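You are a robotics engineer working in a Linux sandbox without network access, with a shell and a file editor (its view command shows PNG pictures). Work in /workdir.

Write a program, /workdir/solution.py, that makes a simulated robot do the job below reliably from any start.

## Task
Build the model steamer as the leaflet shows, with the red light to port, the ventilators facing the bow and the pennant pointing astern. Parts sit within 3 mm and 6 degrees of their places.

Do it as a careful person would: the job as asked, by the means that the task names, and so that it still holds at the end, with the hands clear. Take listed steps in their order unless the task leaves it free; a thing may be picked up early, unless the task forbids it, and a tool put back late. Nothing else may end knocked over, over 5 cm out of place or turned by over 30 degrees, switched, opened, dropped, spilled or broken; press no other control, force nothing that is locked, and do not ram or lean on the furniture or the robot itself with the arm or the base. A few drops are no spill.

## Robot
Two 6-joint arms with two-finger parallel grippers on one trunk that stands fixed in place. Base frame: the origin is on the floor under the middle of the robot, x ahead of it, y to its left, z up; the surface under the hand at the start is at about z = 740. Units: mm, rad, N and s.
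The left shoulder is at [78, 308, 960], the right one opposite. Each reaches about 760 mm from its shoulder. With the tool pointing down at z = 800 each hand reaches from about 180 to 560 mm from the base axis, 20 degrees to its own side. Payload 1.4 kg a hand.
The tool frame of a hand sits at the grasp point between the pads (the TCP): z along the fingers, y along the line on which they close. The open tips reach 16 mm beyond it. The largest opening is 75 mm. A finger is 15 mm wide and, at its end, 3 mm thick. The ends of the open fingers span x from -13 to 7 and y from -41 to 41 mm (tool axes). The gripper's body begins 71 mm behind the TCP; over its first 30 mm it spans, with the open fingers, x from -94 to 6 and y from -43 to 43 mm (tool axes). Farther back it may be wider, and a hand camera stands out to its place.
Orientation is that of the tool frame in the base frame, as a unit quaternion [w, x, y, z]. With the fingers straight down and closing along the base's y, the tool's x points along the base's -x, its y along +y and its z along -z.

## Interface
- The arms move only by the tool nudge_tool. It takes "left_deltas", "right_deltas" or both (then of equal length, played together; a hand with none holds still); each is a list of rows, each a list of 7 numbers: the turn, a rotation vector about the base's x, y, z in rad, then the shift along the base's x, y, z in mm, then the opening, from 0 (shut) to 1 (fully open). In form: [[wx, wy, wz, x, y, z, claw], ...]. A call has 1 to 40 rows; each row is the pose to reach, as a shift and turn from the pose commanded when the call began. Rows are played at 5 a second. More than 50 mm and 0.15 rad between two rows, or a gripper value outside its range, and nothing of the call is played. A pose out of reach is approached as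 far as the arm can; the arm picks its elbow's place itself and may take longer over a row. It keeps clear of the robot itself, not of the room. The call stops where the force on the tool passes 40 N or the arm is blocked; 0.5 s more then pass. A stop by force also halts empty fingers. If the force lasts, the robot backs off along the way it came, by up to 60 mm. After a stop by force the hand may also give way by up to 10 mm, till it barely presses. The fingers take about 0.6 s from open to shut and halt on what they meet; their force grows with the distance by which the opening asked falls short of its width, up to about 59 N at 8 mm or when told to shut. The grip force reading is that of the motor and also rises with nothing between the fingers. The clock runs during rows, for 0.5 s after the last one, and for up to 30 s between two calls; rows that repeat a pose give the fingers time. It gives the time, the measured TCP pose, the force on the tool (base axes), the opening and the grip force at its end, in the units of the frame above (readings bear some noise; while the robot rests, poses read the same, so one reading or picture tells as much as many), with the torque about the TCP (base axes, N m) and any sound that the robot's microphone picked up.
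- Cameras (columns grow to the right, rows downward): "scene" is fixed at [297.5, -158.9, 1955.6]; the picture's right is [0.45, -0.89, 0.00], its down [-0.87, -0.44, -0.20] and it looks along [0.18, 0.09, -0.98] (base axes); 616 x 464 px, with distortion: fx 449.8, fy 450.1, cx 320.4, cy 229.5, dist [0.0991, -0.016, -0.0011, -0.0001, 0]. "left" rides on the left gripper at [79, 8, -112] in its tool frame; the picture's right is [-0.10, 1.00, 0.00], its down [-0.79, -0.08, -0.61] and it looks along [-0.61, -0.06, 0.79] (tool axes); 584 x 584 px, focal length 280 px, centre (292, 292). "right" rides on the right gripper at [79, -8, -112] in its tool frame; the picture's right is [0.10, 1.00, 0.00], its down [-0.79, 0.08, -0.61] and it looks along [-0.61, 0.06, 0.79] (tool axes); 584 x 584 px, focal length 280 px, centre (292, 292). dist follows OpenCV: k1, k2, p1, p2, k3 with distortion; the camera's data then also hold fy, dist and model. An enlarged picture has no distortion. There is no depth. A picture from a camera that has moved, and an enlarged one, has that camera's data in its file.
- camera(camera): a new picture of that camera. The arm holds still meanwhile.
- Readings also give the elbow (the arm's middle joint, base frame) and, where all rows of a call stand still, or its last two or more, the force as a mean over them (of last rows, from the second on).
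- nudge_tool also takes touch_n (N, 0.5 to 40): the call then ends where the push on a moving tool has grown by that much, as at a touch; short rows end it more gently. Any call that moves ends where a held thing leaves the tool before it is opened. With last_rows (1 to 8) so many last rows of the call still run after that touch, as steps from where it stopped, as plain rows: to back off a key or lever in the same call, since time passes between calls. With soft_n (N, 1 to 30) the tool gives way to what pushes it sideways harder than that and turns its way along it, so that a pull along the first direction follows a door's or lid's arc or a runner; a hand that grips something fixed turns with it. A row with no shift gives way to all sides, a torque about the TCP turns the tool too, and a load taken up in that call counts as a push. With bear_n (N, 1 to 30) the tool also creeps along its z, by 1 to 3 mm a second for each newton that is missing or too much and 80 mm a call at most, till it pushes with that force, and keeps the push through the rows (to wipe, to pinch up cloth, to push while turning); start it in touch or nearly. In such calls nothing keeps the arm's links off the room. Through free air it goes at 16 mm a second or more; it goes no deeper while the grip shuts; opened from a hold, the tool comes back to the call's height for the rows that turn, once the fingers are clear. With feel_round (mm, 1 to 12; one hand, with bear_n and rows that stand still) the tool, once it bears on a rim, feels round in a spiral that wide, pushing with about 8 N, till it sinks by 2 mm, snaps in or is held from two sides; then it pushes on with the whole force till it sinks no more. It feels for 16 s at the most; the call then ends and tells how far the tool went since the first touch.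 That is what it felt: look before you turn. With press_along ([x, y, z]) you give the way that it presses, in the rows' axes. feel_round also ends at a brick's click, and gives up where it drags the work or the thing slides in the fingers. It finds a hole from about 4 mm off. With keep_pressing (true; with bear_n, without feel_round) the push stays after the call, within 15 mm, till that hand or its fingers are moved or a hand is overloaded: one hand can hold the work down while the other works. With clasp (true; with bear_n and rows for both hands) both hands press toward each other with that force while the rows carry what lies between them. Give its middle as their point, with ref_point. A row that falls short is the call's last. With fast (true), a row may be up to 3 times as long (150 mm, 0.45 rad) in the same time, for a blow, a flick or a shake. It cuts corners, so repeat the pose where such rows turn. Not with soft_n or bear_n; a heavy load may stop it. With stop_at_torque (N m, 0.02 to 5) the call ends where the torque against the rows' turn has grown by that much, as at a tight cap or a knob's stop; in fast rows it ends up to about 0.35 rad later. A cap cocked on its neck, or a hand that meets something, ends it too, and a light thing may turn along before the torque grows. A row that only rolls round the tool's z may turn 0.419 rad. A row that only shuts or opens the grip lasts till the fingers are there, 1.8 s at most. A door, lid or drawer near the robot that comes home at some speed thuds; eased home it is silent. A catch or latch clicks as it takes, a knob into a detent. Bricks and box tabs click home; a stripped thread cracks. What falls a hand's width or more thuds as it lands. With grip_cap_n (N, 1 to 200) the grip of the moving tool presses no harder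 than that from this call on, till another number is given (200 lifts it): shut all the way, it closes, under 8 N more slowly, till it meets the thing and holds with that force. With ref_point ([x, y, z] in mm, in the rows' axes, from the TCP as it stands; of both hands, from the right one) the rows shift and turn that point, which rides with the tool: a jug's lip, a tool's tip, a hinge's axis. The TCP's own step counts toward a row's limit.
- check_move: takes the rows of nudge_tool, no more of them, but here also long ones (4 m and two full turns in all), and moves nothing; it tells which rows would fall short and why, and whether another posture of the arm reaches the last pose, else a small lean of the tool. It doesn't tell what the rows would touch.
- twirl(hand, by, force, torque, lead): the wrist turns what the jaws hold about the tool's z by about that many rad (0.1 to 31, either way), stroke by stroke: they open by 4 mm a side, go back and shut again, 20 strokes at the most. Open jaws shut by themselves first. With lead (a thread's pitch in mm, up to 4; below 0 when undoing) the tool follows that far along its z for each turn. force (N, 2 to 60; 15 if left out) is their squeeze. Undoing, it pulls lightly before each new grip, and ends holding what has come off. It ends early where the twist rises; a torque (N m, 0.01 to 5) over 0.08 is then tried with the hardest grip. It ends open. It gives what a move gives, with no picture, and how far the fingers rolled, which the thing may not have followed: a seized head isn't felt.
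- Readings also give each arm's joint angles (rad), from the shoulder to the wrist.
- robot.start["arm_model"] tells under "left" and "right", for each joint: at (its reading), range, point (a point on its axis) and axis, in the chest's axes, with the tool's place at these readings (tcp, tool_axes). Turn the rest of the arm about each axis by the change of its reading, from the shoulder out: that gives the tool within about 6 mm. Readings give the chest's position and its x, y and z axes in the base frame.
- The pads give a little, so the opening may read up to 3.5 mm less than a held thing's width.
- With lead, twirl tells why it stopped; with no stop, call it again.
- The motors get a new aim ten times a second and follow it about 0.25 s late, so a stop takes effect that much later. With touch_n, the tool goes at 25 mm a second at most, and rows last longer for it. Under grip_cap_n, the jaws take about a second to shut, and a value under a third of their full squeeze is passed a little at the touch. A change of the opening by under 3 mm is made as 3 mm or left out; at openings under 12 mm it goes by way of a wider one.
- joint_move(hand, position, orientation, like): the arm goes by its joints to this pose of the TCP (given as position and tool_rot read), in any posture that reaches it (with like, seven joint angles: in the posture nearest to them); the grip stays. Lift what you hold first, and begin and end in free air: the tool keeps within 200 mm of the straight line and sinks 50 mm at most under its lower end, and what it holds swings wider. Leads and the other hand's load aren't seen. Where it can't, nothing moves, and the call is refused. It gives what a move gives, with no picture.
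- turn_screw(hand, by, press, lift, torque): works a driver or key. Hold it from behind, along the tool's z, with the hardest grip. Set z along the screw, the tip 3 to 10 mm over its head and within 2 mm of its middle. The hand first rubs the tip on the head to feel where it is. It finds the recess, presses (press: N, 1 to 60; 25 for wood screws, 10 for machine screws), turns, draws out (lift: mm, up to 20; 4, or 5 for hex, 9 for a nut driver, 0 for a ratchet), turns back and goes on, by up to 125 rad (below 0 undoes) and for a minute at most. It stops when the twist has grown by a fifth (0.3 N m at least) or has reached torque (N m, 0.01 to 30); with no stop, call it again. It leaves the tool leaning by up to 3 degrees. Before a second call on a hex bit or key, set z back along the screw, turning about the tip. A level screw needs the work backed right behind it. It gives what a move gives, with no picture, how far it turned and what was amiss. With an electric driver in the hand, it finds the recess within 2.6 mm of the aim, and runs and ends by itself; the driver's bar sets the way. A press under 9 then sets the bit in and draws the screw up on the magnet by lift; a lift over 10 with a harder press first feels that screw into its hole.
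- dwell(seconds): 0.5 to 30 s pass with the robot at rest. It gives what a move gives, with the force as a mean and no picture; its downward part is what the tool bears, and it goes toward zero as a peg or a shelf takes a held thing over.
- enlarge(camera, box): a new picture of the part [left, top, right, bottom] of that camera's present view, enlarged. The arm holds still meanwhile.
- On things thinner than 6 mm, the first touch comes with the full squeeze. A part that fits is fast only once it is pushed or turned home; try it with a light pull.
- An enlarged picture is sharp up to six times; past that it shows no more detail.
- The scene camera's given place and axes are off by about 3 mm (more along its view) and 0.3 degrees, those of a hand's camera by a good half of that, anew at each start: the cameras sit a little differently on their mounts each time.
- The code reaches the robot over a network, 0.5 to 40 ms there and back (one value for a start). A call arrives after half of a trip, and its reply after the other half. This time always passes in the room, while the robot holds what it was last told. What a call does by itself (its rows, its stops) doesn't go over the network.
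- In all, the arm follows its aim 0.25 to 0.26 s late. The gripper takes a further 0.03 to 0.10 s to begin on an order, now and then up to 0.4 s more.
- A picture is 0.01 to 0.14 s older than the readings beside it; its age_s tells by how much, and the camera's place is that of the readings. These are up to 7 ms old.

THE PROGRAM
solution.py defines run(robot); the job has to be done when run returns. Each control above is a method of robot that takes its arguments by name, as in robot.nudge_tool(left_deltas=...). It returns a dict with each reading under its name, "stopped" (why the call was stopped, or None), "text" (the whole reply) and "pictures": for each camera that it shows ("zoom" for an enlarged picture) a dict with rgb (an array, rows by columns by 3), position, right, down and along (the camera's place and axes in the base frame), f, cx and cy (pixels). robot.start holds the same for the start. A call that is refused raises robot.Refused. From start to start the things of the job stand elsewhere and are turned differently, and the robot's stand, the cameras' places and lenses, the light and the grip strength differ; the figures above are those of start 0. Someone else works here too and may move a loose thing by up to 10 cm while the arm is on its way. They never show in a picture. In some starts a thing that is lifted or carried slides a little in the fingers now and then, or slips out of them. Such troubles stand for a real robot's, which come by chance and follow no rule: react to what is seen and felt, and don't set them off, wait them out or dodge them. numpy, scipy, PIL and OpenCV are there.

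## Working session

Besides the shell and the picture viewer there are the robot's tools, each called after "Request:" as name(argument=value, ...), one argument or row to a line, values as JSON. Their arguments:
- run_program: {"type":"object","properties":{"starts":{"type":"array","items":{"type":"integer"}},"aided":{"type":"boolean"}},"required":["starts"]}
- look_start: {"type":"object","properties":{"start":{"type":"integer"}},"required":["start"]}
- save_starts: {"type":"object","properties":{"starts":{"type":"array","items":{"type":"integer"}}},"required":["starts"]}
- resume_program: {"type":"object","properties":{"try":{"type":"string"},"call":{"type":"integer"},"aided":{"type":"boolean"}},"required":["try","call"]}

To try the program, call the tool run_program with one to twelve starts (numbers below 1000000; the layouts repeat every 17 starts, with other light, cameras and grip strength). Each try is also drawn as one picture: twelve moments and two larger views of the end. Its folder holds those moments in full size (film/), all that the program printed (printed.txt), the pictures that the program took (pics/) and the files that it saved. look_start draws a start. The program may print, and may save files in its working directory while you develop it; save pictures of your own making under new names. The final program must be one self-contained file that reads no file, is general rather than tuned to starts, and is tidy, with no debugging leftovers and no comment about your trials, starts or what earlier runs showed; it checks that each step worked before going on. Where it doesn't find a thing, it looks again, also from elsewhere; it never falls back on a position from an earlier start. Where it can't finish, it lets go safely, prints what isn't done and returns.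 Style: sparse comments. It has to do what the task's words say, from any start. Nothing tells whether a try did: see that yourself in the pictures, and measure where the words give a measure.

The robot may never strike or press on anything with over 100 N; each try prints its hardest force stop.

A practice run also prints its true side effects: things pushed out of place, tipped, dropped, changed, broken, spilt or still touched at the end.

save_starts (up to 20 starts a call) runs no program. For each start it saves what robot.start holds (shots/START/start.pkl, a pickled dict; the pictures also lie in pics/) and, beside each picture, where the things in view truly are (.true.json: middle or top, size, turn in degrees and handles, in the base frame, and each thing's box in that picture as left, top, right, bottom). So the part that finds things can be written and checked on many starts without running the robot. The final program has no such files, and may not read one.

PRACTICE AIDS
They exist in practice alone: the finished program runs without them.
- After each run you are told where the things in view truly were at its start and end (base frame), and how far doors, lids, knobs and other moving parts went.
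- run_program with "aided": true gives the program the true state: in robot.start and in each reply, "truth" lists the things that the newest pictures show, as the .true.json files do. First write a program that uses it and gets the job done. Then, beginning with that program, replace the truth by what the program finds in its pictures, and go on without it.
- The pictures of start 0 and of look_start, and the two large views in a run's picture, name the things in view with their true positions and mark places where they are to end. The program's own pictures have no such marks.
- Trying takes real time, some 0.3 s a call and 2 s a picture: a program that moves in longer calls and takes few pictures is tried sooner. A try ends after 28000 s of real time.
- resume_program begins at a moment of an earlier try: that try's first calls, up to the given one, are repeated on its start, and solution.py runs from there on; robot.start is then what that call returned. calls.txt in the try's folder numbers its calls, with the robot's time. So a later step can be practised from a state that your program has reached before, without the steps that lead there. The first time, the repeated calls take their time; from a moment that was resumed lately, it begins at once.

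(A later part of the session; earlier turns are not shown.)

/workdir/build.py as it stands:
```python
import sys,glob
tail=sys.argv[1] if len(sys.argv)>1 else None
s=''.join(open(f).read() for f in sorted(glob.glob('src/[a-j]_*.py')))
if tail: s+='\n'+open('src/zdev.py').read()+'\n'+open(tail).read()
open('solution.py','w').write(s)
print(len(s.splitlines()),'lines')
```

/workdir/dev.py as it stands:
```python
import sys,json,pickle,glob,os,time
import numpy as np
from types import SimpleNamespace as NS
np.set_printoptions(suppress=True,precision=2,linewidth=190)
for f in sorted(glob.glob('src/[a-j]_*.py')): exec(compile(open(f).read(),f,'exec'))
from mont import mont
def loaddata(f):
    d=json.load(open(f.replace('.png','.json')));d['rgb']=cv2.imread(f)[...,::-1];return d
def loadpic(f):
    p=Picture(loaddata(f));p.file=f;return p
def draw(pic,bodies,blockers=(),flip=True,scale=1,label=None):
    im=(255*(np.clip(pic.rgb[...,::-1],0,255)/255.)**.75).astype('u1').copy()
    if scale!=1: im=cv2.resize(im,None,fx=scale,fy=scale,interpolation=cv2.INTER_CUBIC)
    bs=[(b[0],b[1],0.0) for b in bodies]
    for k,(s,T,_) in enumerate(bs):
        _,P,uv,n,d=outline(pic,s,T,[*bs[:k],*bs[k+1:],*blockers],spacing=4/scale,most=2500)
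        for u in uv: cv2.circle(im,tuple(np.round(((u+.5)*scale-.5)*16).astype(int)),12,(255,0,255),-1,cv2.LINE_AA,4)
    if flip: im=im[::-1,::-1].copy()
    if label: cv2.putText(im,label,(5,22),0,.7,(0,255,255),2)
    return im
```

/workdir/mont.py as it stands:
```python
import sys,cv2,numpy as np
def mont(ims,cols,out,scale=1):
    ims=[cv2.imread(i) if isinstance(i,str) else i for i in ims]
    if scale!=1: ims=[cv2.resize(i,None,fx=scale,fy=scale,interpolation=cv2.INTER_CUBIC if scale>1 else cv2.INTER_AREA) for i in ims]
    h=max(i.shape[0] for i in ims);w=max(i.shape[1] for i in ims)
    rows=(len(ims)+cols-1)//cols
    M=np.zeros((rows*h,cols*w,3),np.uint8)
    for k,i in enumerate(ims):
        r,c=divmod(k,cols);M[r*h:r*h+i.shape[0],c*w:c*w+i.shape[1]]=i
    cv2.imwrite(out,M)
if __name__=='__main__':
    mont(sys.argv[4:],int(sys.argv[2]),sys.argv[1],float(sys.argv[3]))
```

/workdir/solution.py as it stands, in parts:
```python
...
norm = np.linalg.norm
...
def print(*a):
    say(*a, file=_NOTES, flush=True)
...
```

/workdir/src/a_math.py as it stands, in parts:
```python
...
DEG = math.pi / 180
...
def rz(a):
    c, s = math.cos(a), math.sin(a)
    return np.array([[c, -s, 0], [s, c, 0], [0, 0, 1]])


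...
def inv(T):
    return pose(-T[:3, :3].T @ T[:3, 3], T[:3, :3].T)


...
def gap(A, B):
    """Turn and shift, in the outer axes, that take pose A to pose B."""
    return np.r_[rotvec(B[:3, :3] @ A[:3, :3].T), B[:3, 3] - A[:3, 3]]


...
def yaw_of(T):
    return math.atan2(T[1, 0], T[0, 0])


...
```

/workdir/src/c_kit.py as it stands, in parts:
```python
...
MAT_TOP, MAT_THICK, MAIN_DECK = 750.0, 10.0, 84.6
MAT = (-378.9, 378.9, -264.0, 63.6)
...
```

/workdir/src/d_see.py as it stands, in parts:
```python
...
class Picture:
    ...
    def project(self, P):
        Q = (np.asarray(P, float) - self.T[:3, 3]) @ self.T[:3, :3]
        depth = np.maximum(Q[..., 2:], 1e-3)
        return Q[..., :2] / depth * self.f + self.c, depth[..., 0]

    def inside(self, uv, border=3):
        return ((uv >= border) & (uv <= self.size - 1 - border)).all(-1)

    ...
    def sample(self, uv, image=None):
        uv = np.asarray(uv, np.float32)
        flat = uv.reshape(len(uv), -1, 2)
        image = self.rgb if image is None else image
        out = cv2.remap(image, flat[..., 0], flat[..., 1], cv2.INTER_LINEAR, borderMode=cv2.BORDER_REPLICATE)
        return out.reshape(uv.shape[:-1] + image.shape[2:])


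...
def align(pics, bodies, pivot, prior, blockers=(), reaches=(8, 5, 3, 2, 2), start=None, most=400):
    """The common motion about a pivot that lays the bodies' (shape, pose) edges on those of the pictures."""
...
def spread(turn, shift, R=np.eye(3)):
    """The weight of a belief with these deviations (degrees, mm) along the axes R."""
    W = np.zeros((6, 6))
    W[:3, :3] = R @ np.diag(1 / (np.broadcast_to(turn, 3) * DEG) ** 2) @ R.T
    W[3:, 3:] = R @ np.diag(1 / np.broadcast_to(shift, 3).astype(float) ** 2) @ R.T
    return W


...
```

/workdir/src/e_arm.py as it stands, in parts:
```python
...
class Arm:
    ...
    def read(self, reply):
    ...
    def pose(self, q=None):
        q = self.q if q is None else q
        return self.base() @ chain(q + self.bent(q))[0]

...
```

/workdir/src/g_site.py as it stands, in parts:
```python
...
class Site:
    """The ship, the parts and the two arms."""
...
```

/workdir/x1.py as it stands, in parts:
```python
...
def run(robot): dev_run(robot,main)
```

Request:
run_program(
  starts=[9,10,11,12,13,14,15,16],
  aided=true,
)

```text
start 9: the program ran to its end; ended at 50 s after 40 calls; force stops 0; side effects: none; picture: runs/011_start9/film.png
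truly, at the start (base frame, mm): long saloon middle [360.0, 305.0, 764.0], turned -90.0 degrees; boat deck middle [428.0, -348.0, 768.0], turned -96.0 degrees; wheelhouse middle [433.0, 379.0, 769.0], turned 32.0 degrees; stern cabin middle [436.0, 303.0, 761.0], turned -86.0 degrees; funnel middle [687.0, 334.0, 774.0], turned 135.0 degrees; brass binnacle middle [688.0, 303.0, 747.0], turned -47.0 degrees; capstan middle [431.0, 216.0, 759.0], turned 60.0 degrees; red side light middle [638.0, -241.0, 759.0], turned -27.0 degrees; cowl ventilator middle [582.0, -307.0, 772.0], turned -40.0 degrees; lifeboat middle [375.0, 178.0, 761.0], turned 85.0 degrees; hatch cover middle [432.0, -105.0, 758.0], turned -21.0 degrees; green side light middle [560.0, -422.0, 749.0], turned -173.0 degrees; cowl ventilator middle [564.0, -256.0, 772.0], turned 10.0 degrees; lifeboat middle [335.0, 81.0, 761.0], turned -164.0 degrees; hatch cover middle [451.0, -191.0, 758.0], turned 128.0 degrees; foremast middle [340.0, -210.0, 826.0], turned -90.0 degrees
truly, at the end (base frame, mm): long saloon middle [360.0, 305.0, 764.0], turned -90.0 degrees; boat deck middle [428.0, -348.0, 768.0], turned -96.0 degrees; wheelhouse middle [433.0, 379.0, 769.0], turned 32.0 degrees; stern cabin middle [436.0, 303.0, 761.0], turned -86.0 degrees; funnel middle [687.0, 334.0, 774.0], turned 135.0 degrees; brass binnacle middle [688.0, 303.0, 747.0], turned -47.0 degrees; capstan middle [431.0, 216.0, 759.0], turned 60.0 degrees; red side light middle [638.0, -241.0, 759.0], turned -27.0 degrees; cowl ventilator middle [582.0, -307.0, 772.0], turned -40.0 degrees; lifeboat middle [375.0, 178.0, 761.0], turned 85.0 degrees; hatch cover middle [432.0, -105.0, 758.0], turned -21.0 degrees; green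 side light middle [560.0, -422.0, 749.0], turned -173.0 degrees; cowl ventilator middle [564.0, -256.0, 772.0], turned 10.0 degrees; lifeboat middle [335.0, 81.0, 761.0], turned -164.0 degrees; hatch cover middle [451.0, -191.0, 758.0], turned 128.0 degrees; foremast middle [340.0, -210.0, 826.0], turned -90.0 degrees
calls 40 pics 26 t 50.1 cpu 3

start 10: the program ran to its end; ended at 51 s after 40 calls; force stops 0; side effects: none; picture: runs/011_start10/film.png
truly, at the start (base frame, mm): long saloon middle [360.0, 305.0, 764.0], turned -90.0 degrees; boat deck middle [440.0, -260.0, 768.0], turned -90.0 degrees; wheelhouse middle [632.0, 343.0, 769.0], turned 73.0 degrees; stern cabin middle [370.0, 185.0, 761.0], turned 104.0 degrees; funnel middle [716.0, 369.0, 774.0], turned -59.0 degrees; brass binnacle middle [396.0, 84.0, 760.0], turned -22.0 degrees; capstan middle [448.0, 203.0, 759.0], turned 176.0 degrees; red side light middle [487.0, -34.0, 759.0], turned 121.0 degrees; cowl ventilator middle [430.0, -369.0, 762.0], turned -111.0 degrees; lifeboat middle [348.0, -14.0, 761.0], turned -162.0 degrees; hatch cover middle [436.0, -83.0, 758.0], turned 164.0 degrees; green side light middle [542.0, -439.0, 749.0], turned -119.0 degrees; cowl ventilator middle [574.0, -263.0, 772.0], turned -129.0 degrees; lifeboat middle [304.0, 118.0, 749.0], turned 90.0 degrees; hatch cover middle [332.0, -80.0, 758.0], turned -61.0 degrees; foremast middle [340.0, -210.0, 826.0], turned -90.0 degrees
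truly, at the end (base frame, mm): long saloon middle [360.0, 305.0, 764.0], turned -90.0 degrees; boat deck middle [440.0, -260.0, 768.0], turned -90.0 degrees; wheelhouse middle [632.0, 343.0, 769.0], turned 73.0 degrees; stern cabin middle [370.0, 185.0, 761.0], turned 104.0 degrees; funnel middle [716.0, 369.0, 774.0], turned -59.0 degrees; brass binnacle middle [396.0, 84.0, 760.0], turned -22.0 degrees; capstan middle [448.0, 203.0, 759.0], turned 176.0 degrees; red side light middle [487.0, -34.0, 759.0], turned 121.0 degrees; cowl ventilator middle [430.0, -369.0, 762.0], turned -111.0 degrees; lifeboat middle [348.0, -14.0, 761.0], turned -162.0 degrees; hatch cover middle [436.0, -83.0, 758.0], turned 164.0 degrees; green side light middle [542.0, -439.0, 749.0], turned -119.0 degrees; cowl ventilator middle [574.0, -263.0, 772.0], turned -129.0 degrees; lifeboat middle [304.0, 118.0, 749.0], turned 90.0 degrees; hatch cover middle [332.0, -80.0, 758.0], turned -61.0 degrees; foremast middle [340.0, -210.0, 826.0], turned -90.0 degrees
calls 40 pics 26 t 51.4 cpu 3

start 11: the program ran to its end; ended at 52 s after 40 calls; force stops 0; side effects: none; picture: runs/011_start11/film.png
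truly, at the start (base frame, mm): long saloon middle [360.0, 305.0, 764.0], turned -90.0 degrees; boat deck middle [440.0, -260.0, 768.0], turned -90.0 degrees; wheelhouse middle [466.0, 374.0, 769.0], turned 75.0 degrees; stern cabin middle [445.0, 285.0, 761.0], turned -90.0 degrees; funnel middle [757.0, 394.0, 774.0], turned -130.0 degrees; brass binnacle middle [360.0, 201.0, 760.0], turned -91.0 degrees; capstan middle [464.0, 229.0, 759.0], turned -141.0 degrees; red side light middle [622.0, -225.0, 759.0], turned -94.0 degrees; cowl ventilator middle [418.0, -369.0, 762.0], turned 92.0 degrees; lifeboat middle [412.0, -123.0, 761.0], turned 92.0 degrees; hatch cover middle [331.0, 137.0, 758.0], turned 70.0 degrees; green side light middle [603.0, -355.0, 759.0], turned 104.0 degrees; cowl ventilator middle [580.0, -276.0, 772.0], turned -40.0 degrees; lifeboat middle [415.0, -23.0, 761.0], turned 87.0 degrees; hatch cover middle [473.0, -47.0, 758.0], turned -78.0 degrees; foremast middle [340.0, -210.0, 826.0], turned -90.0 degrees
truly, at the end (base frame, mm): long saloon middle [360.0, 305.0, 764.0], turned -90.0 degrees; boat deck middle [440.0, -260.0, 768.0], turned -90.0 degrees; wheelhouse middle [466.0, 374.0, 769.0], turned 75.0 degrees; stern cabin middle [445.0, 285.0, 761.0], turned -90.0 degrees; funnel middle [757.0, 394.0, 774.0], turned -130.0 degrees; brass binnacle middle [360.0, 201.0, 760.0], turned -91.0 degrees; capstan middle [464.0, 229.0, 759.0], turned -141.0 degrees; red side light middle [622.0, -225.0, 759.0], turned -94.0 degrees; cowl ventilator middle [418.0, -369.0, 762.0], turned 92.0 degrees; green side light middle [603.0, -355.0, 759.0], turned 104.0 degrees; cowl ventilator middle [580.0, -276.0, 772.0], turned -40.0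 degrees; hatch cover middle [473.0, -47.0, 758.0], turned -78.0 degrees; lookout barrel middle [470.0, 438.0, 748.0], turned 147.0 degrees
calls 40 pics 26 t 52.0 cpu 3

start 12: the program ran to its end; ended at 50 s after 40 calls; force stops 0; side effects: none; picture: runs/011_start12/film.png
truly, at the start (base frame, mm): long saloon middle [410.0, 305.0, 764.0], turned -90.0 degrees; boat deck middle [490.0, -260.0, 768.0], turned -90.0 degrees; wheelhouse middle [553.0, 376.0, 769.0], turned 59.0 degrees; stern cabin middle [414.0, 186.0, 761.0], turned -66.0 degrees; funnel middle [601.0, 437.0, 753.0], turned 5.0 degrees; brass binnacle middle [558.0, 218.0, 760.0], turned 171.0 degrees; capstan middle [635.0, 287.0, 759.0], turned 45.0 degrees; red side light middle [415.0, -162.0, 759.0], turned -28.0 degrees; cowl ventilator middle [645.0, -292.0, 772.0], turned -51.0 degrees; lifeboat middle [442.0, 89.0, 761.0], turned -115.0 degrees; hatch cover middle [361.0, -93.0, 757.0], turned 165.0 degrees; green side light middle [520.0, -447.0, 749.0], turned 76.0 degrees; cowl ventilator middle [587.0, -315.0, 772.0], turned -180.0 degrees; lifeboat middle [502.0, -99.0, 761.0], turned 87.0 degrees; hatch cover middle [380.0, 111.0, 758.0], turned 89.0 degrees; foremast middle [390.0, -210.0, 826.0], turned -90.0 degrees
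truly, at the end (base frame, mm): long saloon middle [410.0, 305.0, 764.0], turned -90.0 degrees; boat deck middle [490.0, -260.0, 768.0], turned -90.0 degrees; wheelhouse middle [553.0, 376.0, 769.0], turned 59.0 degrees; stern cabin middle [414.0, 186.0, 761.0], turned -66.0 degrees; funnel middle [601.0, 437.0, 753.0], turned 5.0 degrees; brass binnacle middle [558.0, 218.0, 760.0], turned 171.0 degrees; capstan middle [635.0, 287.0, 759.0], turned 45.0 degrees; red side light middle [415.0, -162.0, 759.0], turned -28.0 degrees; cowl ventilator middle [645.0, -292.0, 772.0], turned -51.0 degrees; lifeboat middle [442.0, 89.0, 761.0], turned -115.0 degrees; hatch cover middle [361.0, -93.0, 757.0], turned 165.0 degrees; green side light middle [520.0, -447.0, 749.0], turned 76.0 degrees; cowl ventilator middle [587.0, -315.0, 772.0], turned -180.0 degrees; lifeboat middle [502.0, -99.0, 761.0], turned 87.0 degrees; hatch cover middle [380.0, 111.0, 758.0], turned 89.0 degrees; foremast middle [390.0, -210.0, 826.0], turned -90.0 degrees
calls 40 pics 26 t 50.1 cpu 3

start 13: the program ran to its end; ended at 50 s after 40 calls; force stops 0; side effects: none; picture: runs/011_start13/film.png
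truly, at the start (base frame, mm): long saloon middle [353.0, 222.0, 764.0], turned -78.0 degrees; boat deck middle [440.0, -360.0, 768.0], turned -90.0 degrees; wheelhouse middle [614.0, 356.0, 759.0], turned 17.0 degrees; stern cabin middle [552.0, 198.0, 761.0], turned 160.0 degrees; funnel middle [533.0, 397.0, 774.0], turned -97.0 degrees; brass binnacle middle [386.0, -37.0, 760.0], turned -171.0 degrees; capstan middle [400.0, 72.0, 759.0], turned -153.0 degrees; red side light middle [636.0, -341.0, 759.0], turned 150.0 degrees; cowl ventilator middle [580.0, -401.0, 772.0], turned 2.0 degrees; lifeboat middle [394.0, 32.0, 761.0], turned 1.0 degrees; hatch cover middle [350.0, -173.0, 758.0], turned 25.0 degrees; green side light middle [501.0, -509.0, 749.0], turned -65.0 degrees; cowl ventilator middle [537.0, -415.0, 772.0], turned -180.0 degrees; lifeboat middle [329.0, -88.0, 761.0], turned -63.0 degrees; hatch cover middle [465.0, -172.0, 758.0], turned 168.0 degrees; foremast middle [340.0, -310.0, 826.0], turned -90.0 degrees
truly, at the end (base frame, mm): long saloon middle [353.0, 222.0, 764.0], turned -78.0 degrees; boat deck middle [440.0, -360.0, 768.0], turned -90.0 degrees; wheelhouse middle [614.0, 356.0, 759.0], turned 17.0 degrees; stern cabin middle [552.0, 198.0, 761.0], turned 160.0 degrees; funnel middle [533.0, 397.0, 774.0], turned -97.0 degrees; brass binnacle middle [386.0, -37.0, 760.0], turned -171.0 degrees; capstan middle [400.0, 72.0, 759.0], turned -153.0 degrees; red side light middle [636.0, -341.0, 759.0], turned 150.0 degrees; cowl ventilator middle [580.0, -401.0, 772.0], turned 2.0 degrees; lifeboat middle [394.0, 32.0, 761.0], turned 1.0 degrees; hatch cover middle [350.0, -173.0, 758.0], turned 25.0 degrees; green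 side light middle [501.0, -509.0, 749.0], turned -65.0 degrees; cowl ventilator middle [537.0, -415.0, 772.0], turned -180.0 degrees; lifeboat middle [329.0, -88.0, 761.0], turned -63.0 degrees; hatch cover middle [465.0, -172.0, 758.0], turned 168.0 degrees; foremast middle [340.0, -310.0, 826.0], turned -90.0 degrees
calls 40 pics 26 t 50.0 cpu 2

start 14: the program ran to its end; ended at 50 s after 40 calls; force stops 0; side effects: none; picture: runs/011_start14/film.png
truly, at the start (base frame, mm): long saloon middle [390.0, 260.0, 764.0], turned 13.0 degrees; boat deck middle [440.0, -310.0, 768.0], turned -90.0 degrees; wheelhouse middle [403.0, 397.0, 759.0], turned 15.0 degrees; stern cabin middle [495.0, 160.0, 761.0], turned -22.0 degrees; funnel middle [630.0, 308.0, 784.0], turned 132.0 degrees; brass binnacle middle [545.0, 231.0, 760.0], turned -141.0 degrees; capstan middle [433.0, 182.0, 759.0], turned -151.0 degrees; red side light middle [460.0, -197.0, 759.0], turned -130.0 degrees; cowl ventilator middle [537.0, -305.0, 772.0], turned 180.0 degrees; lifeboat middle [378.0, 98.0, 761.0], turned 107.0 degrees; hatch cover middle [329.0, -83.0, 758.0], turned 92.0 degrees; green side light middle [617.0, -403.0, 759.0], turned -19.0 degrees; cowl ventilator middle [514.0, -360.0, 772.0], turned -70.0 degrees; lifeboat middle [453.0, -99.0, 761.0], turned 163.0 degrees; hatch cover middle [343.0, -207.0, 758.0], turned 48.0 degrees; foremast middle [340.0, -260.0, 826.0], turned -90.0 degrees
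truly, at the end (base frame, mm): long saloon middle [390.0, 260.0, 764.0], turned 13.0 degrees; boat deck middle [440.0, -310.0, 768.0], turned -90.0 degrees; wheelhouse middle [403.0, 397.0, 759.0], turned 15.0 degrees; stern cabin middle [495.0, 160.0, 761.0], turned -22.0 degrees; funnel middle [630.0, 308.0, 784.0], turned 132.0 degrees; brass binnacle middle [545.0, 231.0, 760.0], turned -141.0 degrees; capstan middle [433.0, 182.0, 759.0], turned -151.0 degrees; red side light middle [460.0, -197.0, 759.0], turned -130.0 degrees; cowl ventilator middle [537.0, -305.0, 772.0], turned 180.0 degrees; lifeboat middle [378.0, 98.0, 761.0], turned 107.0 degrees; hatch cover middle [329.0, -83.0, 758.0], turned 92.0 degrees; green side light middle [617.0, -403.0, 759.0], turned -19.0 degrees; cowl ventilator middle [514.0, -360.0, 772.0], turned -70.0 degrees; lifeboat middle [453.0, -99.0, 761.0], turned 163.0 degrees; hatch cover middle [343.0, -207.0, 758.0], turned 48.0 degrees; foremast middle [340.0, -260.0, 826.0], turned -90.0 degrees
calls 40 pics 26 t 49.8 cpu 3

start 15: the program ran to its end; ended at 51 s after 40 calls; force stops 0; side effects: none; picture: runs/011_start15/film.png
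truly, at the start (base frame, mm): long saloon middle [360.0, 305.0, 764.0], turned -90.0 degrees; boat deck middle [440.0, -260.0, 768.0], turned -90.0 degrees; wheelhouse middle [481.0, 397.0, 769.0], turned 179.0 degrees; stern cabin middle [466.0, 222.0, 761.0], turned -97.0 degrees; funnel middle [729.0, 374.0, 774.0], turned 18.0 degrees; brass binnacle middle [639.0, 315.0, 760.0], turned -132.0 degrees; capstan middle [409.0, 206.0, 759.0], turned -173.0 degrees; red side light middle [525.0, -223.0, 759.0], turned 103.0 degrees; cowl ventilator middle [548.0, -279.0, 772.0], turned -127.0 degrees; lifeboat middle [399.0, -40.0, 761.0], turned 142.0 degrees; hatch cover middle [481.0, -62.0, 758.0], turned -13.0 degrees; green side light middle [357.0, -427.0, 749.0], turned 144.0 degrees; cowl ventilator middle [544.0, -346.0, 772.0], turned 138.0 degrees; lifeboat middle [341.0, 30.0, 761.0], turned 142.0 degrees; hatch cover middle [400.0, -116.0, 758.0], turned -10.0 degrees; foremast middle [340.0, -210.0, 826.0], turned -90.0 degrees
truly, at the end (base frame, mm): long saloon middle [360.0, 305.0, 764.0], turned -90.0 degrees; boat deck middle [440.0, -260.0, 768.0], turned -90.0 degrees; wheelhouse middle [481.0, 397.0, 769.0], turned 179.0 degrees; stern cabin middle [466.0, 222.0, 761.0], turned -97.0 degrees; funnel middle [729.0, 374.0, 774.0], turned 18.0 degrees; brass binnacle middle [639.0, 315.0, 760.0], turned -132.0 degrees; capstan middle [409.0, 206.0, 759.0], turned -173.0 degrees; red side light middle [525.0, -223.0, 759.0], turned 103.0 degrees; cowl ventilator middle [548.0, -279.0, 772.0], turned -127.0 degrees; lifeboat middle [399.0, -40.0, 761.0], turned 142.0 degrees; hatch cover middle [481.0, -62.0, 758.0], turned -13.0 degrees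; green side light middle [357.0, -427.0, 749.0], turned 144.0 degrees; cowl ventilator middle [544.0, -346.0, 772.0], turned 138.0 degrees; lifeboat middle [341.0, 30.0, 761.0], turned 142.0 degrees; hatch cover middle [400.0, -116.0, 758.0], turned -10.0 degrees; foremast middle [340.0, -210.0, 826.0], turned -90.0 degrees
calls 40 pics 26 t 51.1 cpu 3

start 16: the program ran to its end; ended at 52 s after 40 calls; force stops 0; side effects: none; picture: runs/011_start16/film.png
truly, at the start (base frame, mm): long saloon middle [310.0, 155.0, 764.0], turned -90.0 degrees; boat deck middle [390.0, -410.0, 768.0], turned -90.0 degrees; wheelhouse middle [621.0, 186.0, 764.0], turned -38.0 degrees; stern cabin middle [379.0, 132.0, 761.0], turned 165.0 degrees; funnel middle [628.0, 311.0, 774.0], turned -1.0 degrees; brass binnacle middle [573.0, 124.0, 760.0], turned -162.0 degrees; capstan middle [475.0, 145.0, 759.0], turned -90.0 degrees; red side light middle [562.0, -376.0, 759.0], turned -48.0 degrees; cowl ventilator middle [487.0, -405.0, 772.0], turned 180.0 degrees; lifeboat middle [433.0, -186.0, 761.0], turned 91.0 degrees; hatch cover middle [287.0, -23.0, 758.0], turned 61.0 degrees; green side light middle [648.0, -445.0, 749.0], turned 110.0 degrees; cowl ventilator middle [475.0, -439.0, 772.0], turned 131.0 degrees; lifeboat middle [407.0, 73.0, 761.0], turned -163.0 degrees; hatch cover middle [330.0, -116.0, 758.0], turned -82.0 degrees; foremast middle [290.0, -360.0, 826.0], turned -90.0 degrees
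truly, at the end (base frame, mm): long saloon middle [310.0, 155.0, 764.0], turned -90.0 degrees; boat deck middle [390.0, -410.0, 768.0], turned -90.0 degrees; wheelhouse middle [621.0, 186.0, 764.0], turned -38.0 degrees; stern cabin middle [379.0, 132.0, 761.0], turned 165.0 degrees; funnel middle [628.0, 311.0, 774.0], turned -1.0 degrees; brass binnacle middle [573.0, 124.0, 760.0], turned -162.0 degrees; capstan middle [475.0, 145.0, 759.0], turned -90.0 degrees; red side light middle [562.0, -376.0, 759.0], turned -48.0 degrees; cowl ventilator middle [487.0, -405.0, 772.0], turned 180.0 degrees; lifeboat middle [433.0, -186.0, 761.0], turned 91.0 degrees; hatch cover middle [287.0, -23.0, 758.0], turned 61.0 degrees; green side light middle [648.0, -445.0, 749.0], turned 110.0 degrees; cowl ventilator middle [475.0, -439.0, 772.0], turned 131.0 degrees; lifeboat middle [407.0, 73.0, 761.0], turned -163.0 degrees; hatch cover middle [330.0, -116.0, 758.0], turned -82.0 degrees; foremast middle [290.0, -360.0, 826.0], turned -90.0 degrees
calls 40 pics 26 t 51.5 cpu 3
```

```bash
cd /workdir
cat >> dev.py <<'E'
def loadlog(d):
    log=pickle.load(open(d+'/log.pkl','rb'))
    for e in log:
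        if e['pics']: e['file']=f"{d}/pics/{e['n']:03d}_{e['pics'][0]}.png"
    return log
def survey_dir(s): return f'runs/{"010" if s<9 else "011"}_start{s}'
def start_of(s): return pickle.load(open(f'shots/{s}/start.pkl','rb'))
E
cat > t24.py <<'E'
from dev import *
TR={}
for s in range(17):
    L=loadlog(survey_dir(s));seen=[]
    assert all(os.path.exists(e['file']) for e in L if 'file' in e),[e['file'] for e in L if 'file' in e][:3]
    for e in L:
        for t in e.get('r',{}).get('truth',[]):
            if not any(u['name']==t['name'] and norm(np.array(u['centre'])-t['centre'])<5 for u in seen): seen.append(t)
    TR[s]=seen
    print(s,len(seen),[(t['name'],t['centre'],t['yaw'],t['tilt'],t['size']) for t in seen if (t['name']=='lookout barrel') or (t['name']=='flagstaff' and s<3) or t['tilt']>3])
print(set(t['name'] for s in TR for t in TR[s]))
pickle.dump(TR,open('truth.pkl','wb'))
L=loadlog(survey_dir(4));mont([e['file'] for e in L if 'file' in e][:15],5,'v/a.png',.62)
E
python3 t24.py
```

```text
Traceback (most recent call last):
  File "/workdir/t24.py", line 5, in <module>
    assert all(os.path.exists(e['file']) for e in L if 'file' in e),[e['file'] for e in L if 'file' in e][:3]
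           ~~~^^^^^^^^^^^^^^^^^^^^^^^^^^^^^^^^^^^^^^^^^^^^^^^^^^^^^
AssertionError: ['runs/010_start0/pics/005_scene.png', 'runs/010_start0/pics/006_zoom.png', 'runs/010_start0/pics/007_zoom.png']
```

View /workdir/v/a.png

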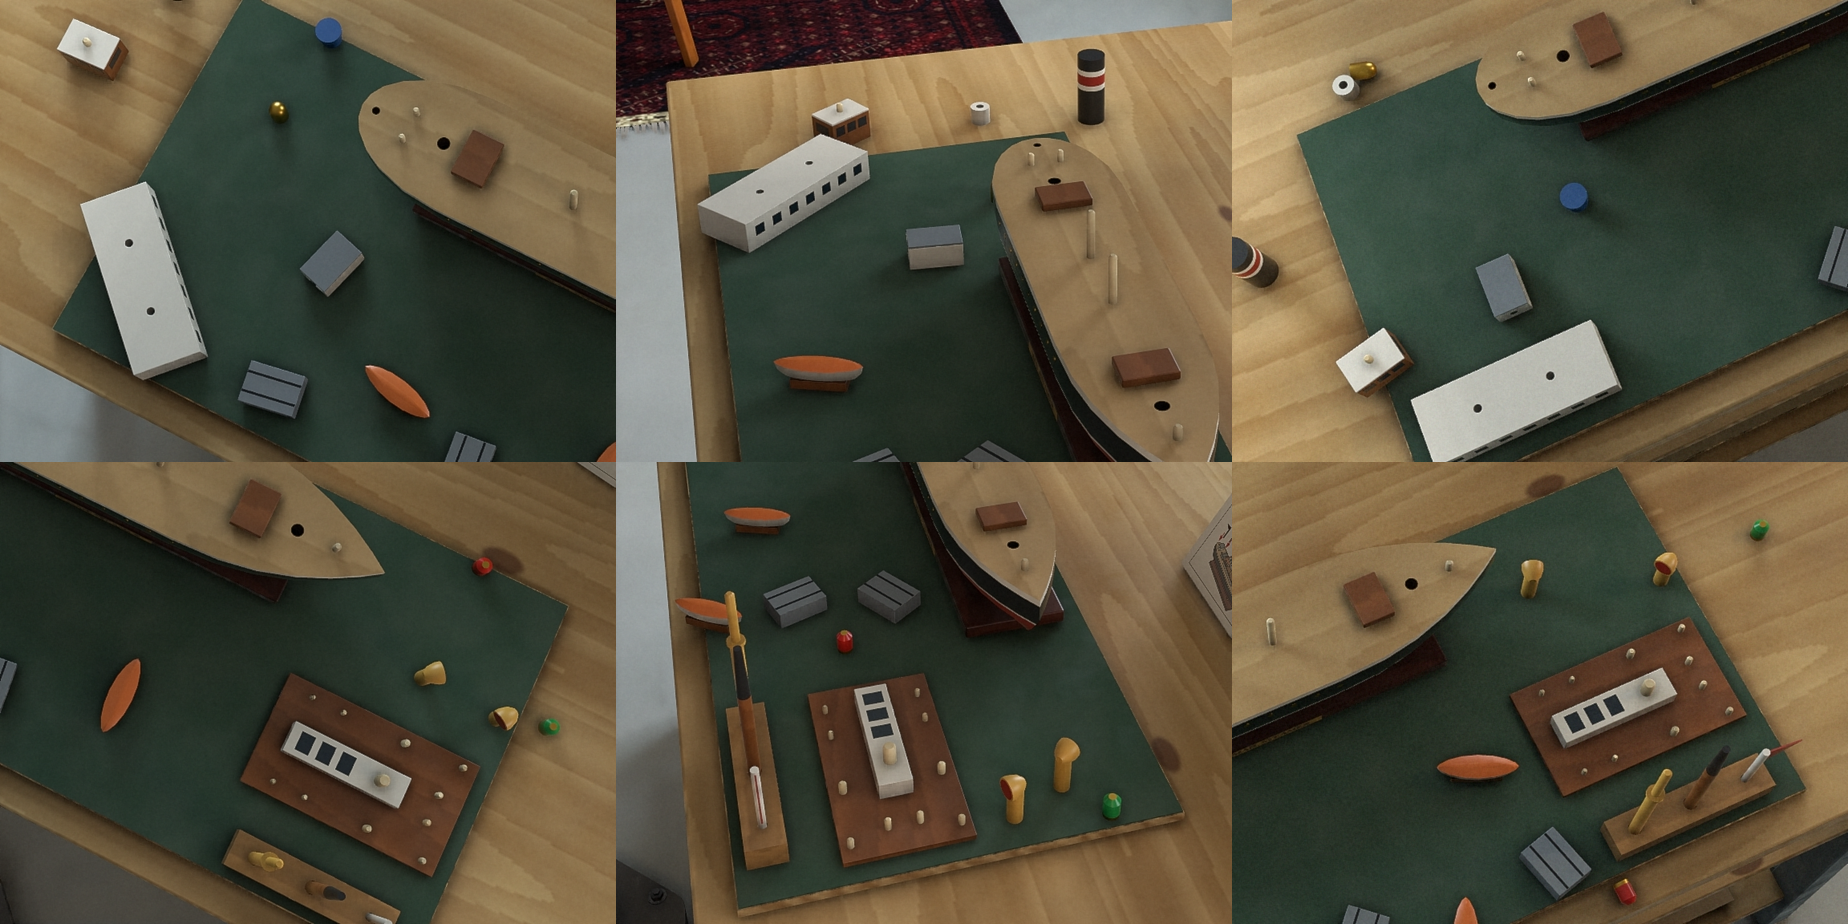

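```bash
cd /workdir && ls runs/010_start0 runs/010_start0/pics | grep -v json | tr '\n' ' '; head -12 runs/010_start0/calls.txt; python3 -c "
import pickle
print([(e.get('n'),e['call']) for e in pickle.load(open('runs/010_start0/log.pkl','rb'))][:16])"
```

```text
runs/010_start0: calls.txt film film.png log.pkl pics printed.txt solution.py  runs/010_start0/pics: 000_left.png 000_right.png 000_scene.png 007_scene.png 008_zoom.png 009_zoom.png 010_zoom.png 013_left.png 014_zoom.png 015_zoom.png 017_left.png 018_zoom.png 019_zoom.png 022_left.png 023_zoom.png 024_zoom.png 026_left.png 027_zoom.png 031_right.png 032_zoom.png 033_zoom.png 036_right.png 037_zoom.png 038_zoom.png 040_right.png 041_zoom.png 042_zoom.png 045_right.png 046_zoom.png 1 2.6 s joint_move
2 6.3 s nudge_tool
3 7.1 s joint_move
4 11.8 s nudge_tool
5 11.9 s camera
6 11.9 s enlarge
7 12.0 s enlarge
8 12.0 s enlarge
9 17.0 s nudge_tool
10 17.0 s camera
11 17.1 s enlarge
12 17.2 s enlarge
[(1, 'joint_move'), (2, 'nudge_tool'), (3, 'joint_move'), (4, 'nudge_tool'), (None, 'mark'), (5, 'camera'), (6, 'enlarge'), (7, 'enlarge'), (8, 'enlarge'), (9, 'nudge_tool'), (None, 'mark'), (10, 'camera'), (11, 'enlarge'), (12, 'enlarge'), (13, 'nudge_tool'), (None, 'mark')]
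```

```bash
cd /workdir && python3 - <<'E'
s=open('dev.py').read()
s=s.replace('''    for e in log:
        if e['pics']: e['file']=f"{d}/pics/{e['n']:03d}_{e['pics'][0]}.png"
''','''    fs=sorted([p for p in glob.glob(d+'/pics/*.png') if not os.path.basename(p).startswith('000_')],key=lambda p:int(os.path.basename(p).split('_')[0]))
    es=[e for e in log if e['pics']]
    if len(fs)!=len(es): print('picture count differs',len(fs),len(es))
    for e,f in zip(es,fs): e['file']=f
''')
open('dev.py','w').write(s)
E
ls runs/011_start9; python3 t24.py
```

```text
calls.txt
film
film.png
log.pkl
notes.txt
pics
printed.txt
solution.py
0 16 []
1 16 []
2 17 []
3 17 []
4 18 [('lookout barrel', [293.0, 306.0, 748.0], 103.0, 90, [18.0, 18.0, 16.0])]
5 22 [('lookout barrel', [556.0, 446.0, 748.0], 90.0, 0, [18.0, 18.0, 16.0])]
6 16 []
7 16 [('wheelhouse', [561.0, 315.0, 765.0], -60.0, 17, [30.0, 44.0, 38.0]), ('red side light', [661.0, -383.0, 746.0], 92.0, 90, [13.0, 13.0, 19.0])]
8 16 [('brass binnacle', [727.0, 329.0, 747.0], 164.0, 90, [15.0, 15.0, 20.0]), ('red side light', [350.0, -185.0, 746.0], 91.0, 93, [13.0, 13.0, 19.0])]
9 16 [('brass binnacle', [688.0, 303.0, 747.0], -47.0, 90, [15.0, 15.0, 20.0])]
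10 16 [('lifeboat', [304.0, 118.0, 749.0], 90.0, 82, [66.0, 20.0, 22.0])]
11 21 [('lookout barrel', [470.0, 438.0, 748.0], 147.0, 0, [18.0, 18.0, 16.0])]
12 16 [('funnel', [601.0, 437.0, 753.0], 5.0, 90, [26.0, 26.0, 68.0]), ('hatch cover', [361.0, -93.0, 757.0], 165.0, 26, [34.0, 46.0, 16.0])]
13 16 []
14 16 []
15 17 []
16 16 [('wheelhouse', [621.0, 186.0, 764.0], -38.0, 25, [30.0, 44.0, 38.0])]
{'boat deck', 'lifeboat', 'steamer leaflet', 'capstan', 'steamer hull', 'funnel', 'brass binnacle', 'cowl ventilator', 'green side light', 'green work board', 'red side light', 'mainmast', 'long saloon', 'hatch cover', 'wheelhouse', 'lookout barrel', 'foremast', 'flagstaff', 'stern cabin'}
```

View /workdir/v/a.png

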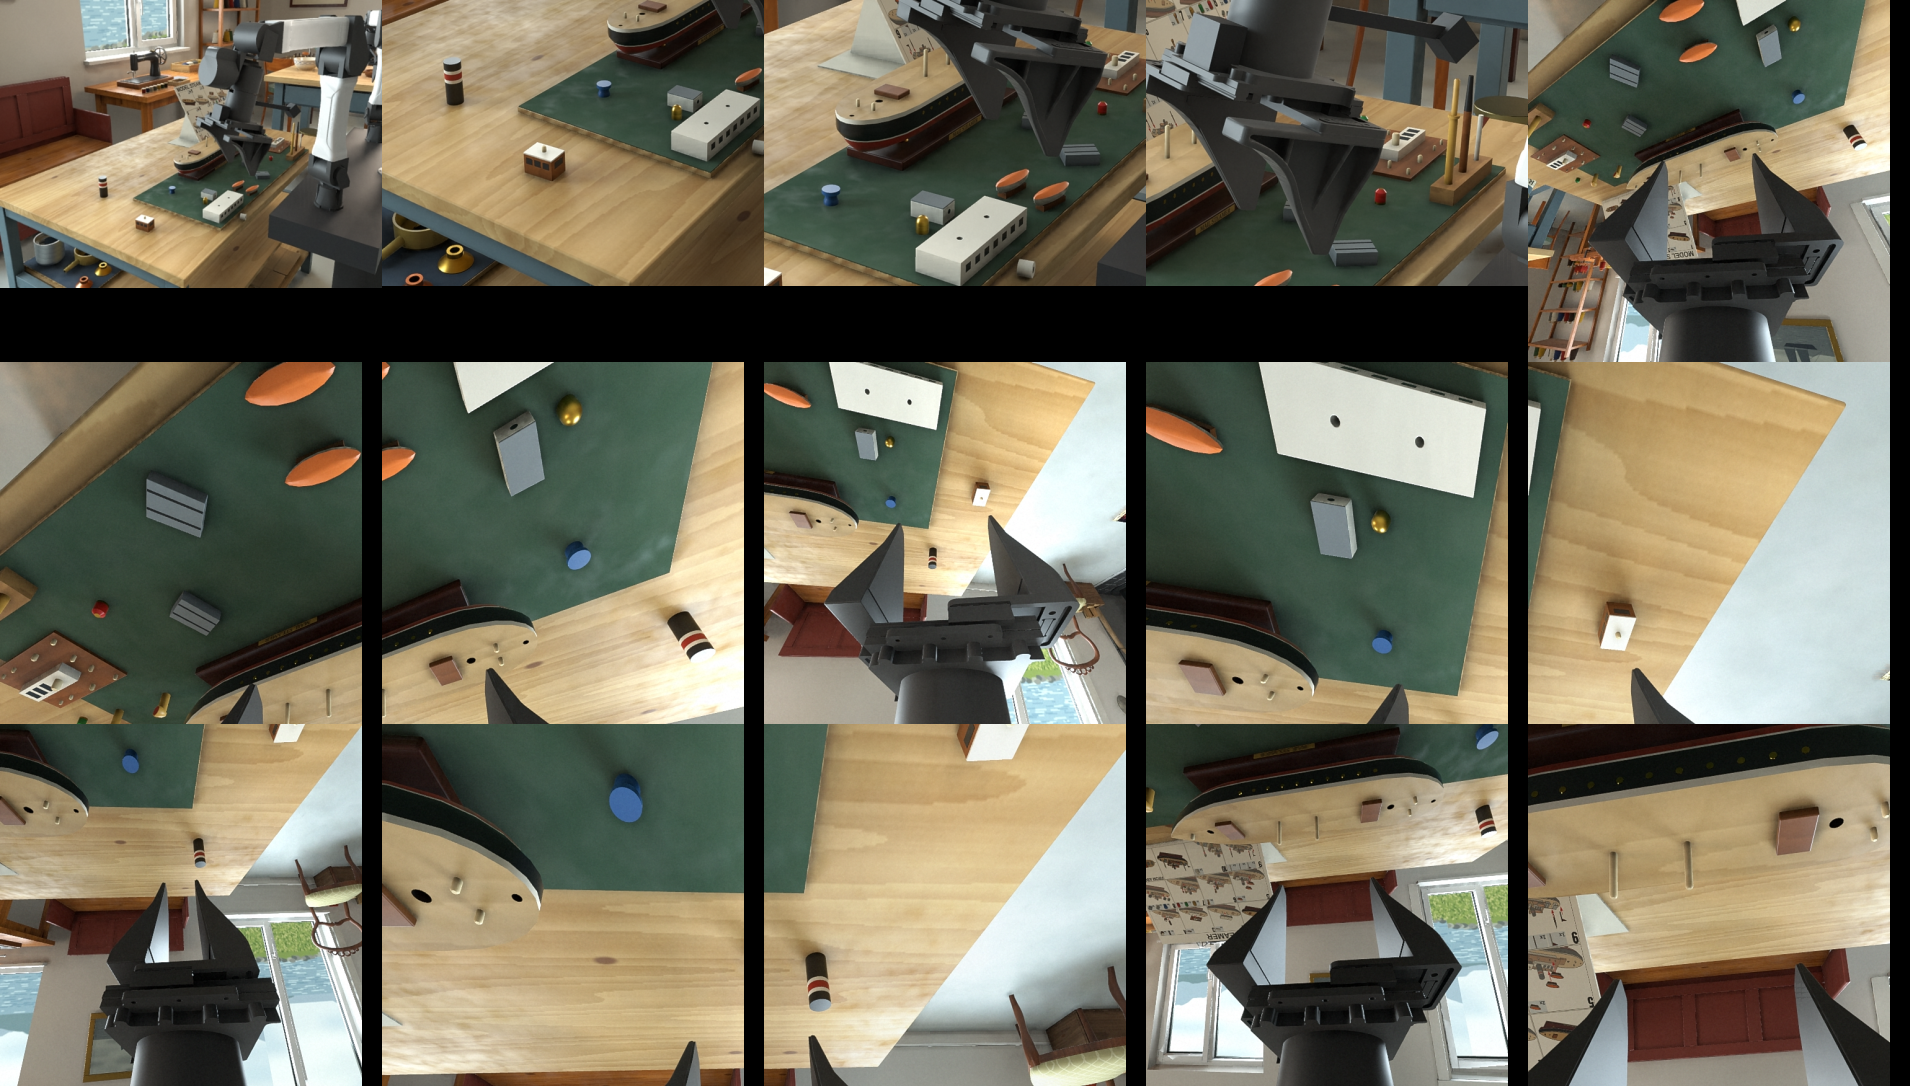

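```bash
cd /workdir && cat > src/h_find.py <<'E'


# ---------------------------------------------------------------- finding the ship and the parts


def level(T, z):
    return pose((*T[:2, 3], z), rz(yaw_of(T)))


def find_ship(site, pics):
    """The ship's pose from the green board in pictures of the scene camera, and that camera's true pose."""
    x, y = np.mgrid[100:1100:3.0, -800:800:3.0]
    green = np.zeros(x.shape, np.uint8)
    for pic in pics:
        uv = pic.project(np.dstack([x, y, np.full_like(x, MAT_TOP)]))[0]
        r, g, b = (pic.sample(uv) * pic.inside(uv)[..., None]).transpose(2, 0, 1)
        green |= cv2.morphologyEx(((g > 1.17 * r + 2) & (g > 1.03 * b)).astype(np.uint8), cv2.MORPH_OPEN, np.ones((4, 4)))
    size = (round((MAT[1] - MAT[0]) / 3), round((MAT[3] - MAT[2]) / 3))
    guesses = []
    for angle in range(0, 180, 2):
        turn = cv2.getRotationMatrix2D((x.shape[1] / 2, x.shape[0] / 2), angle, 1) + [[0, 0, 50], [0, 0, 150]]
        turned = cv2.warpAffine(green.astype(np.float32), turn, (x.shape[1] + 100, x.shape[0] + 300))
        score = sum(cv2.boxFilter(turned, -1, (size[0] + k, size[1] + k), normalize=False) for k in (-6, -3, 0))
        _, most, _, at = cv2.minMaxLoc(score)
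        column, row = cv2.invertAffineTransform(turn) @ (*at, 1)
        guesses.append((most, pose((100 + 3 * row, -800 + 3 * column, MAT_TOP), rz((90 - angle) * DEG))))
    middle = max(guesses, key=lambda guess: guess[0])[1]
    fits = []
    for turn, shift in itertools.product((0, math.pi), (0, -15, 15)):
        T = middle @ pose(R=rz(turn)) @ pose((shift, -(MAT[2] + MAT[3]) / 2, 0))
        fit = align(pics, [(site.slipway, T)], T[:3, 3], spread((0.3, 0.3, 3), (15, 15, 5)), [(site.belly, T, 0.0)])
        fits.append((fit.support, fit.move @ T))
    support, seen = max(fits, key=lambda fit: fit[0])
    ship = level(seen, MAT_TOP)
    return ship, ship @ inv(seen) @ pics[0].T, support
E
cat > t25.py <<'E'
from dev import *
TR=pickle.load(open('truth.pkl','rb'))
print([t for t in TR[11] if t['name'] in('steamer hull','green work board','steamer leaflet','flagstaff','mainmast')])
site=Site(NS(start=start_of(0)))
for s in range(17):
    L=loadlog(survey_dir(s));ps=[loadpic(f'shots/{s}/pics/000_scene.png')]+[loadpic(e['file']) for e in L if e.get('kw',{}).get('camera')=='scene']
    t=time.time();ship,cam,sup=find_ship(site,ps[:2])
    T0=[e for e in L if e.get('tag')=='ship'][0]['T']
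    print(s,gap(T0,ship)*[57,57,57,1,1,1],round(sup,2),'cam',gap(ps[0].T,cam)*[57,57,57,1,1,1],round(time.time()-t,1))
E
python3 t25.py
```

```text
[{'name': 'mainmast', 'centre': [340.0, -260.0, 822.0], 'size': [10.0, 10.0, 145.0], 'yaw': -90.0, 'tilt': 0, 'foot_top_z': [750.0, 895.0]}, {'name': 'steamer leaflet', 'centre': [775.0, -312.0, 873.0], 'size': [420.0, 193.0, 265.0], 'yaw': -91.0, 'tilt': 0, 'foot_top_z': [740.0, 1005.0]}, {'name': 'steamer hull', 'centre': [580.0, 20.0, 812.0], 'size': [440.0, 100.0, 124.0], 'yaw': -90.0, 'tilt': 0, 'foot_top_z': [750.0, 874.0]}, {'name': 'green work board', 'centre': [480.0, 20.0, 755.0], 'size': [760.0, 330.0, 30.0], 'yaw': -90.0, 'tilt': 0, 'foot_top_z': [740.0, 770.0]}]
0 [ 0.    0.   -0.01 -0.48 -1.59  0.  ] 0.71 cam [-0.09  0.35  0.    7.51  1.89  9.15] 0.7
1 [  0.     0.     0.23 -10.34   4.4    0.  ] 0.71 cam [-0.2   0.03  0.    0.66  4.28  4.87] 0.8
2 [ 0.    0.    0.39 -2.12  2.59  0.  ] 0.59 cam [-0.07  0.16  0.    2.91  1.21  5.47] 0.8
3 [ 0.    0.    0.18 -3.82  2.31  0.  ] 0.72 cam [ 0.04 -0.14  0.   -1.75 -0.49  3.71] 0.8
4 [ 0.    0.   -0.81 -8.25 -3.52  0.  ] 0.6 cam [-0.17 -0.16 -0.   -1.62  1.74 -2.42] 0.7
5 [ 0.    0.   -0.02  2.47  2.54  0.  ] 0.56 cam [-0.06 -0.02 -0.   -0.35  1.17 -0.99] 0.7
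6 [0.   0.   0.16 3.08 5.72 0.  ] 0.66 cam [-0.18  0.01  0.    0.34  4.73  0.66] 0.9
7 [ 0.    0.   -0.26  1.2  -2.83  0.  ] 0.64 cam [-0.05  0.01  0.    0.2   1.26  8.38] 0.8
8 [ 0.    0.   -0.14  0.06  2.87  0.  ] 0.68 cam [ 0.01 -0.03  0.   -0.61 -0.19  1.1 ] 0.7
9 [ 0.    0.   -0.14 -4.25  1.81  0.  ] 0.59 cam [-0.03 -0.07 -0.   -1.97  0.73  4.5 ] 0.8
10 [0.   0.   0.09 4.42 0.43 0.  ] 0.57 cam [-0.16  0.17  0.    3.47  3.26  2.22] 0.7
11 [ 0.    0.   -0.15  6.83  3.77  0.  ] 0.54 cam [-0.04  0.27  0.    4.95  0.78  0.45] 0.7
12 [0.   0.   0.17 4.95 4.57 0.  ] 0.69 cam [-0.29  0.16  0.    4.21  7.59  3.61] 0.7
13 [ 0.    0.    0.01  1.7  -6.5   0.  ] 0.64 cam [ 0.    0.   -0.    0.11 -0.1   8.62] 0.7
14 [ 0.    0.    0.15 -3.91  2.45  0.  ] 0.57 cam [-0.32  0.13  0.    2.18  5.56 -4.  ] 0.8
15 [ 0.    0.    0.01 -0.36  3.46  0.  ] 0.67 cam [-0.01 -0.02 -0.   -0.49  0.29  3.42] 0.6
16 [ 0.    0.    0.26 -4.45  2.67  0.  ] 0.71 cam [-0.17 -0.15 -0.   -3.26  3.55 11.69] 0.7
```

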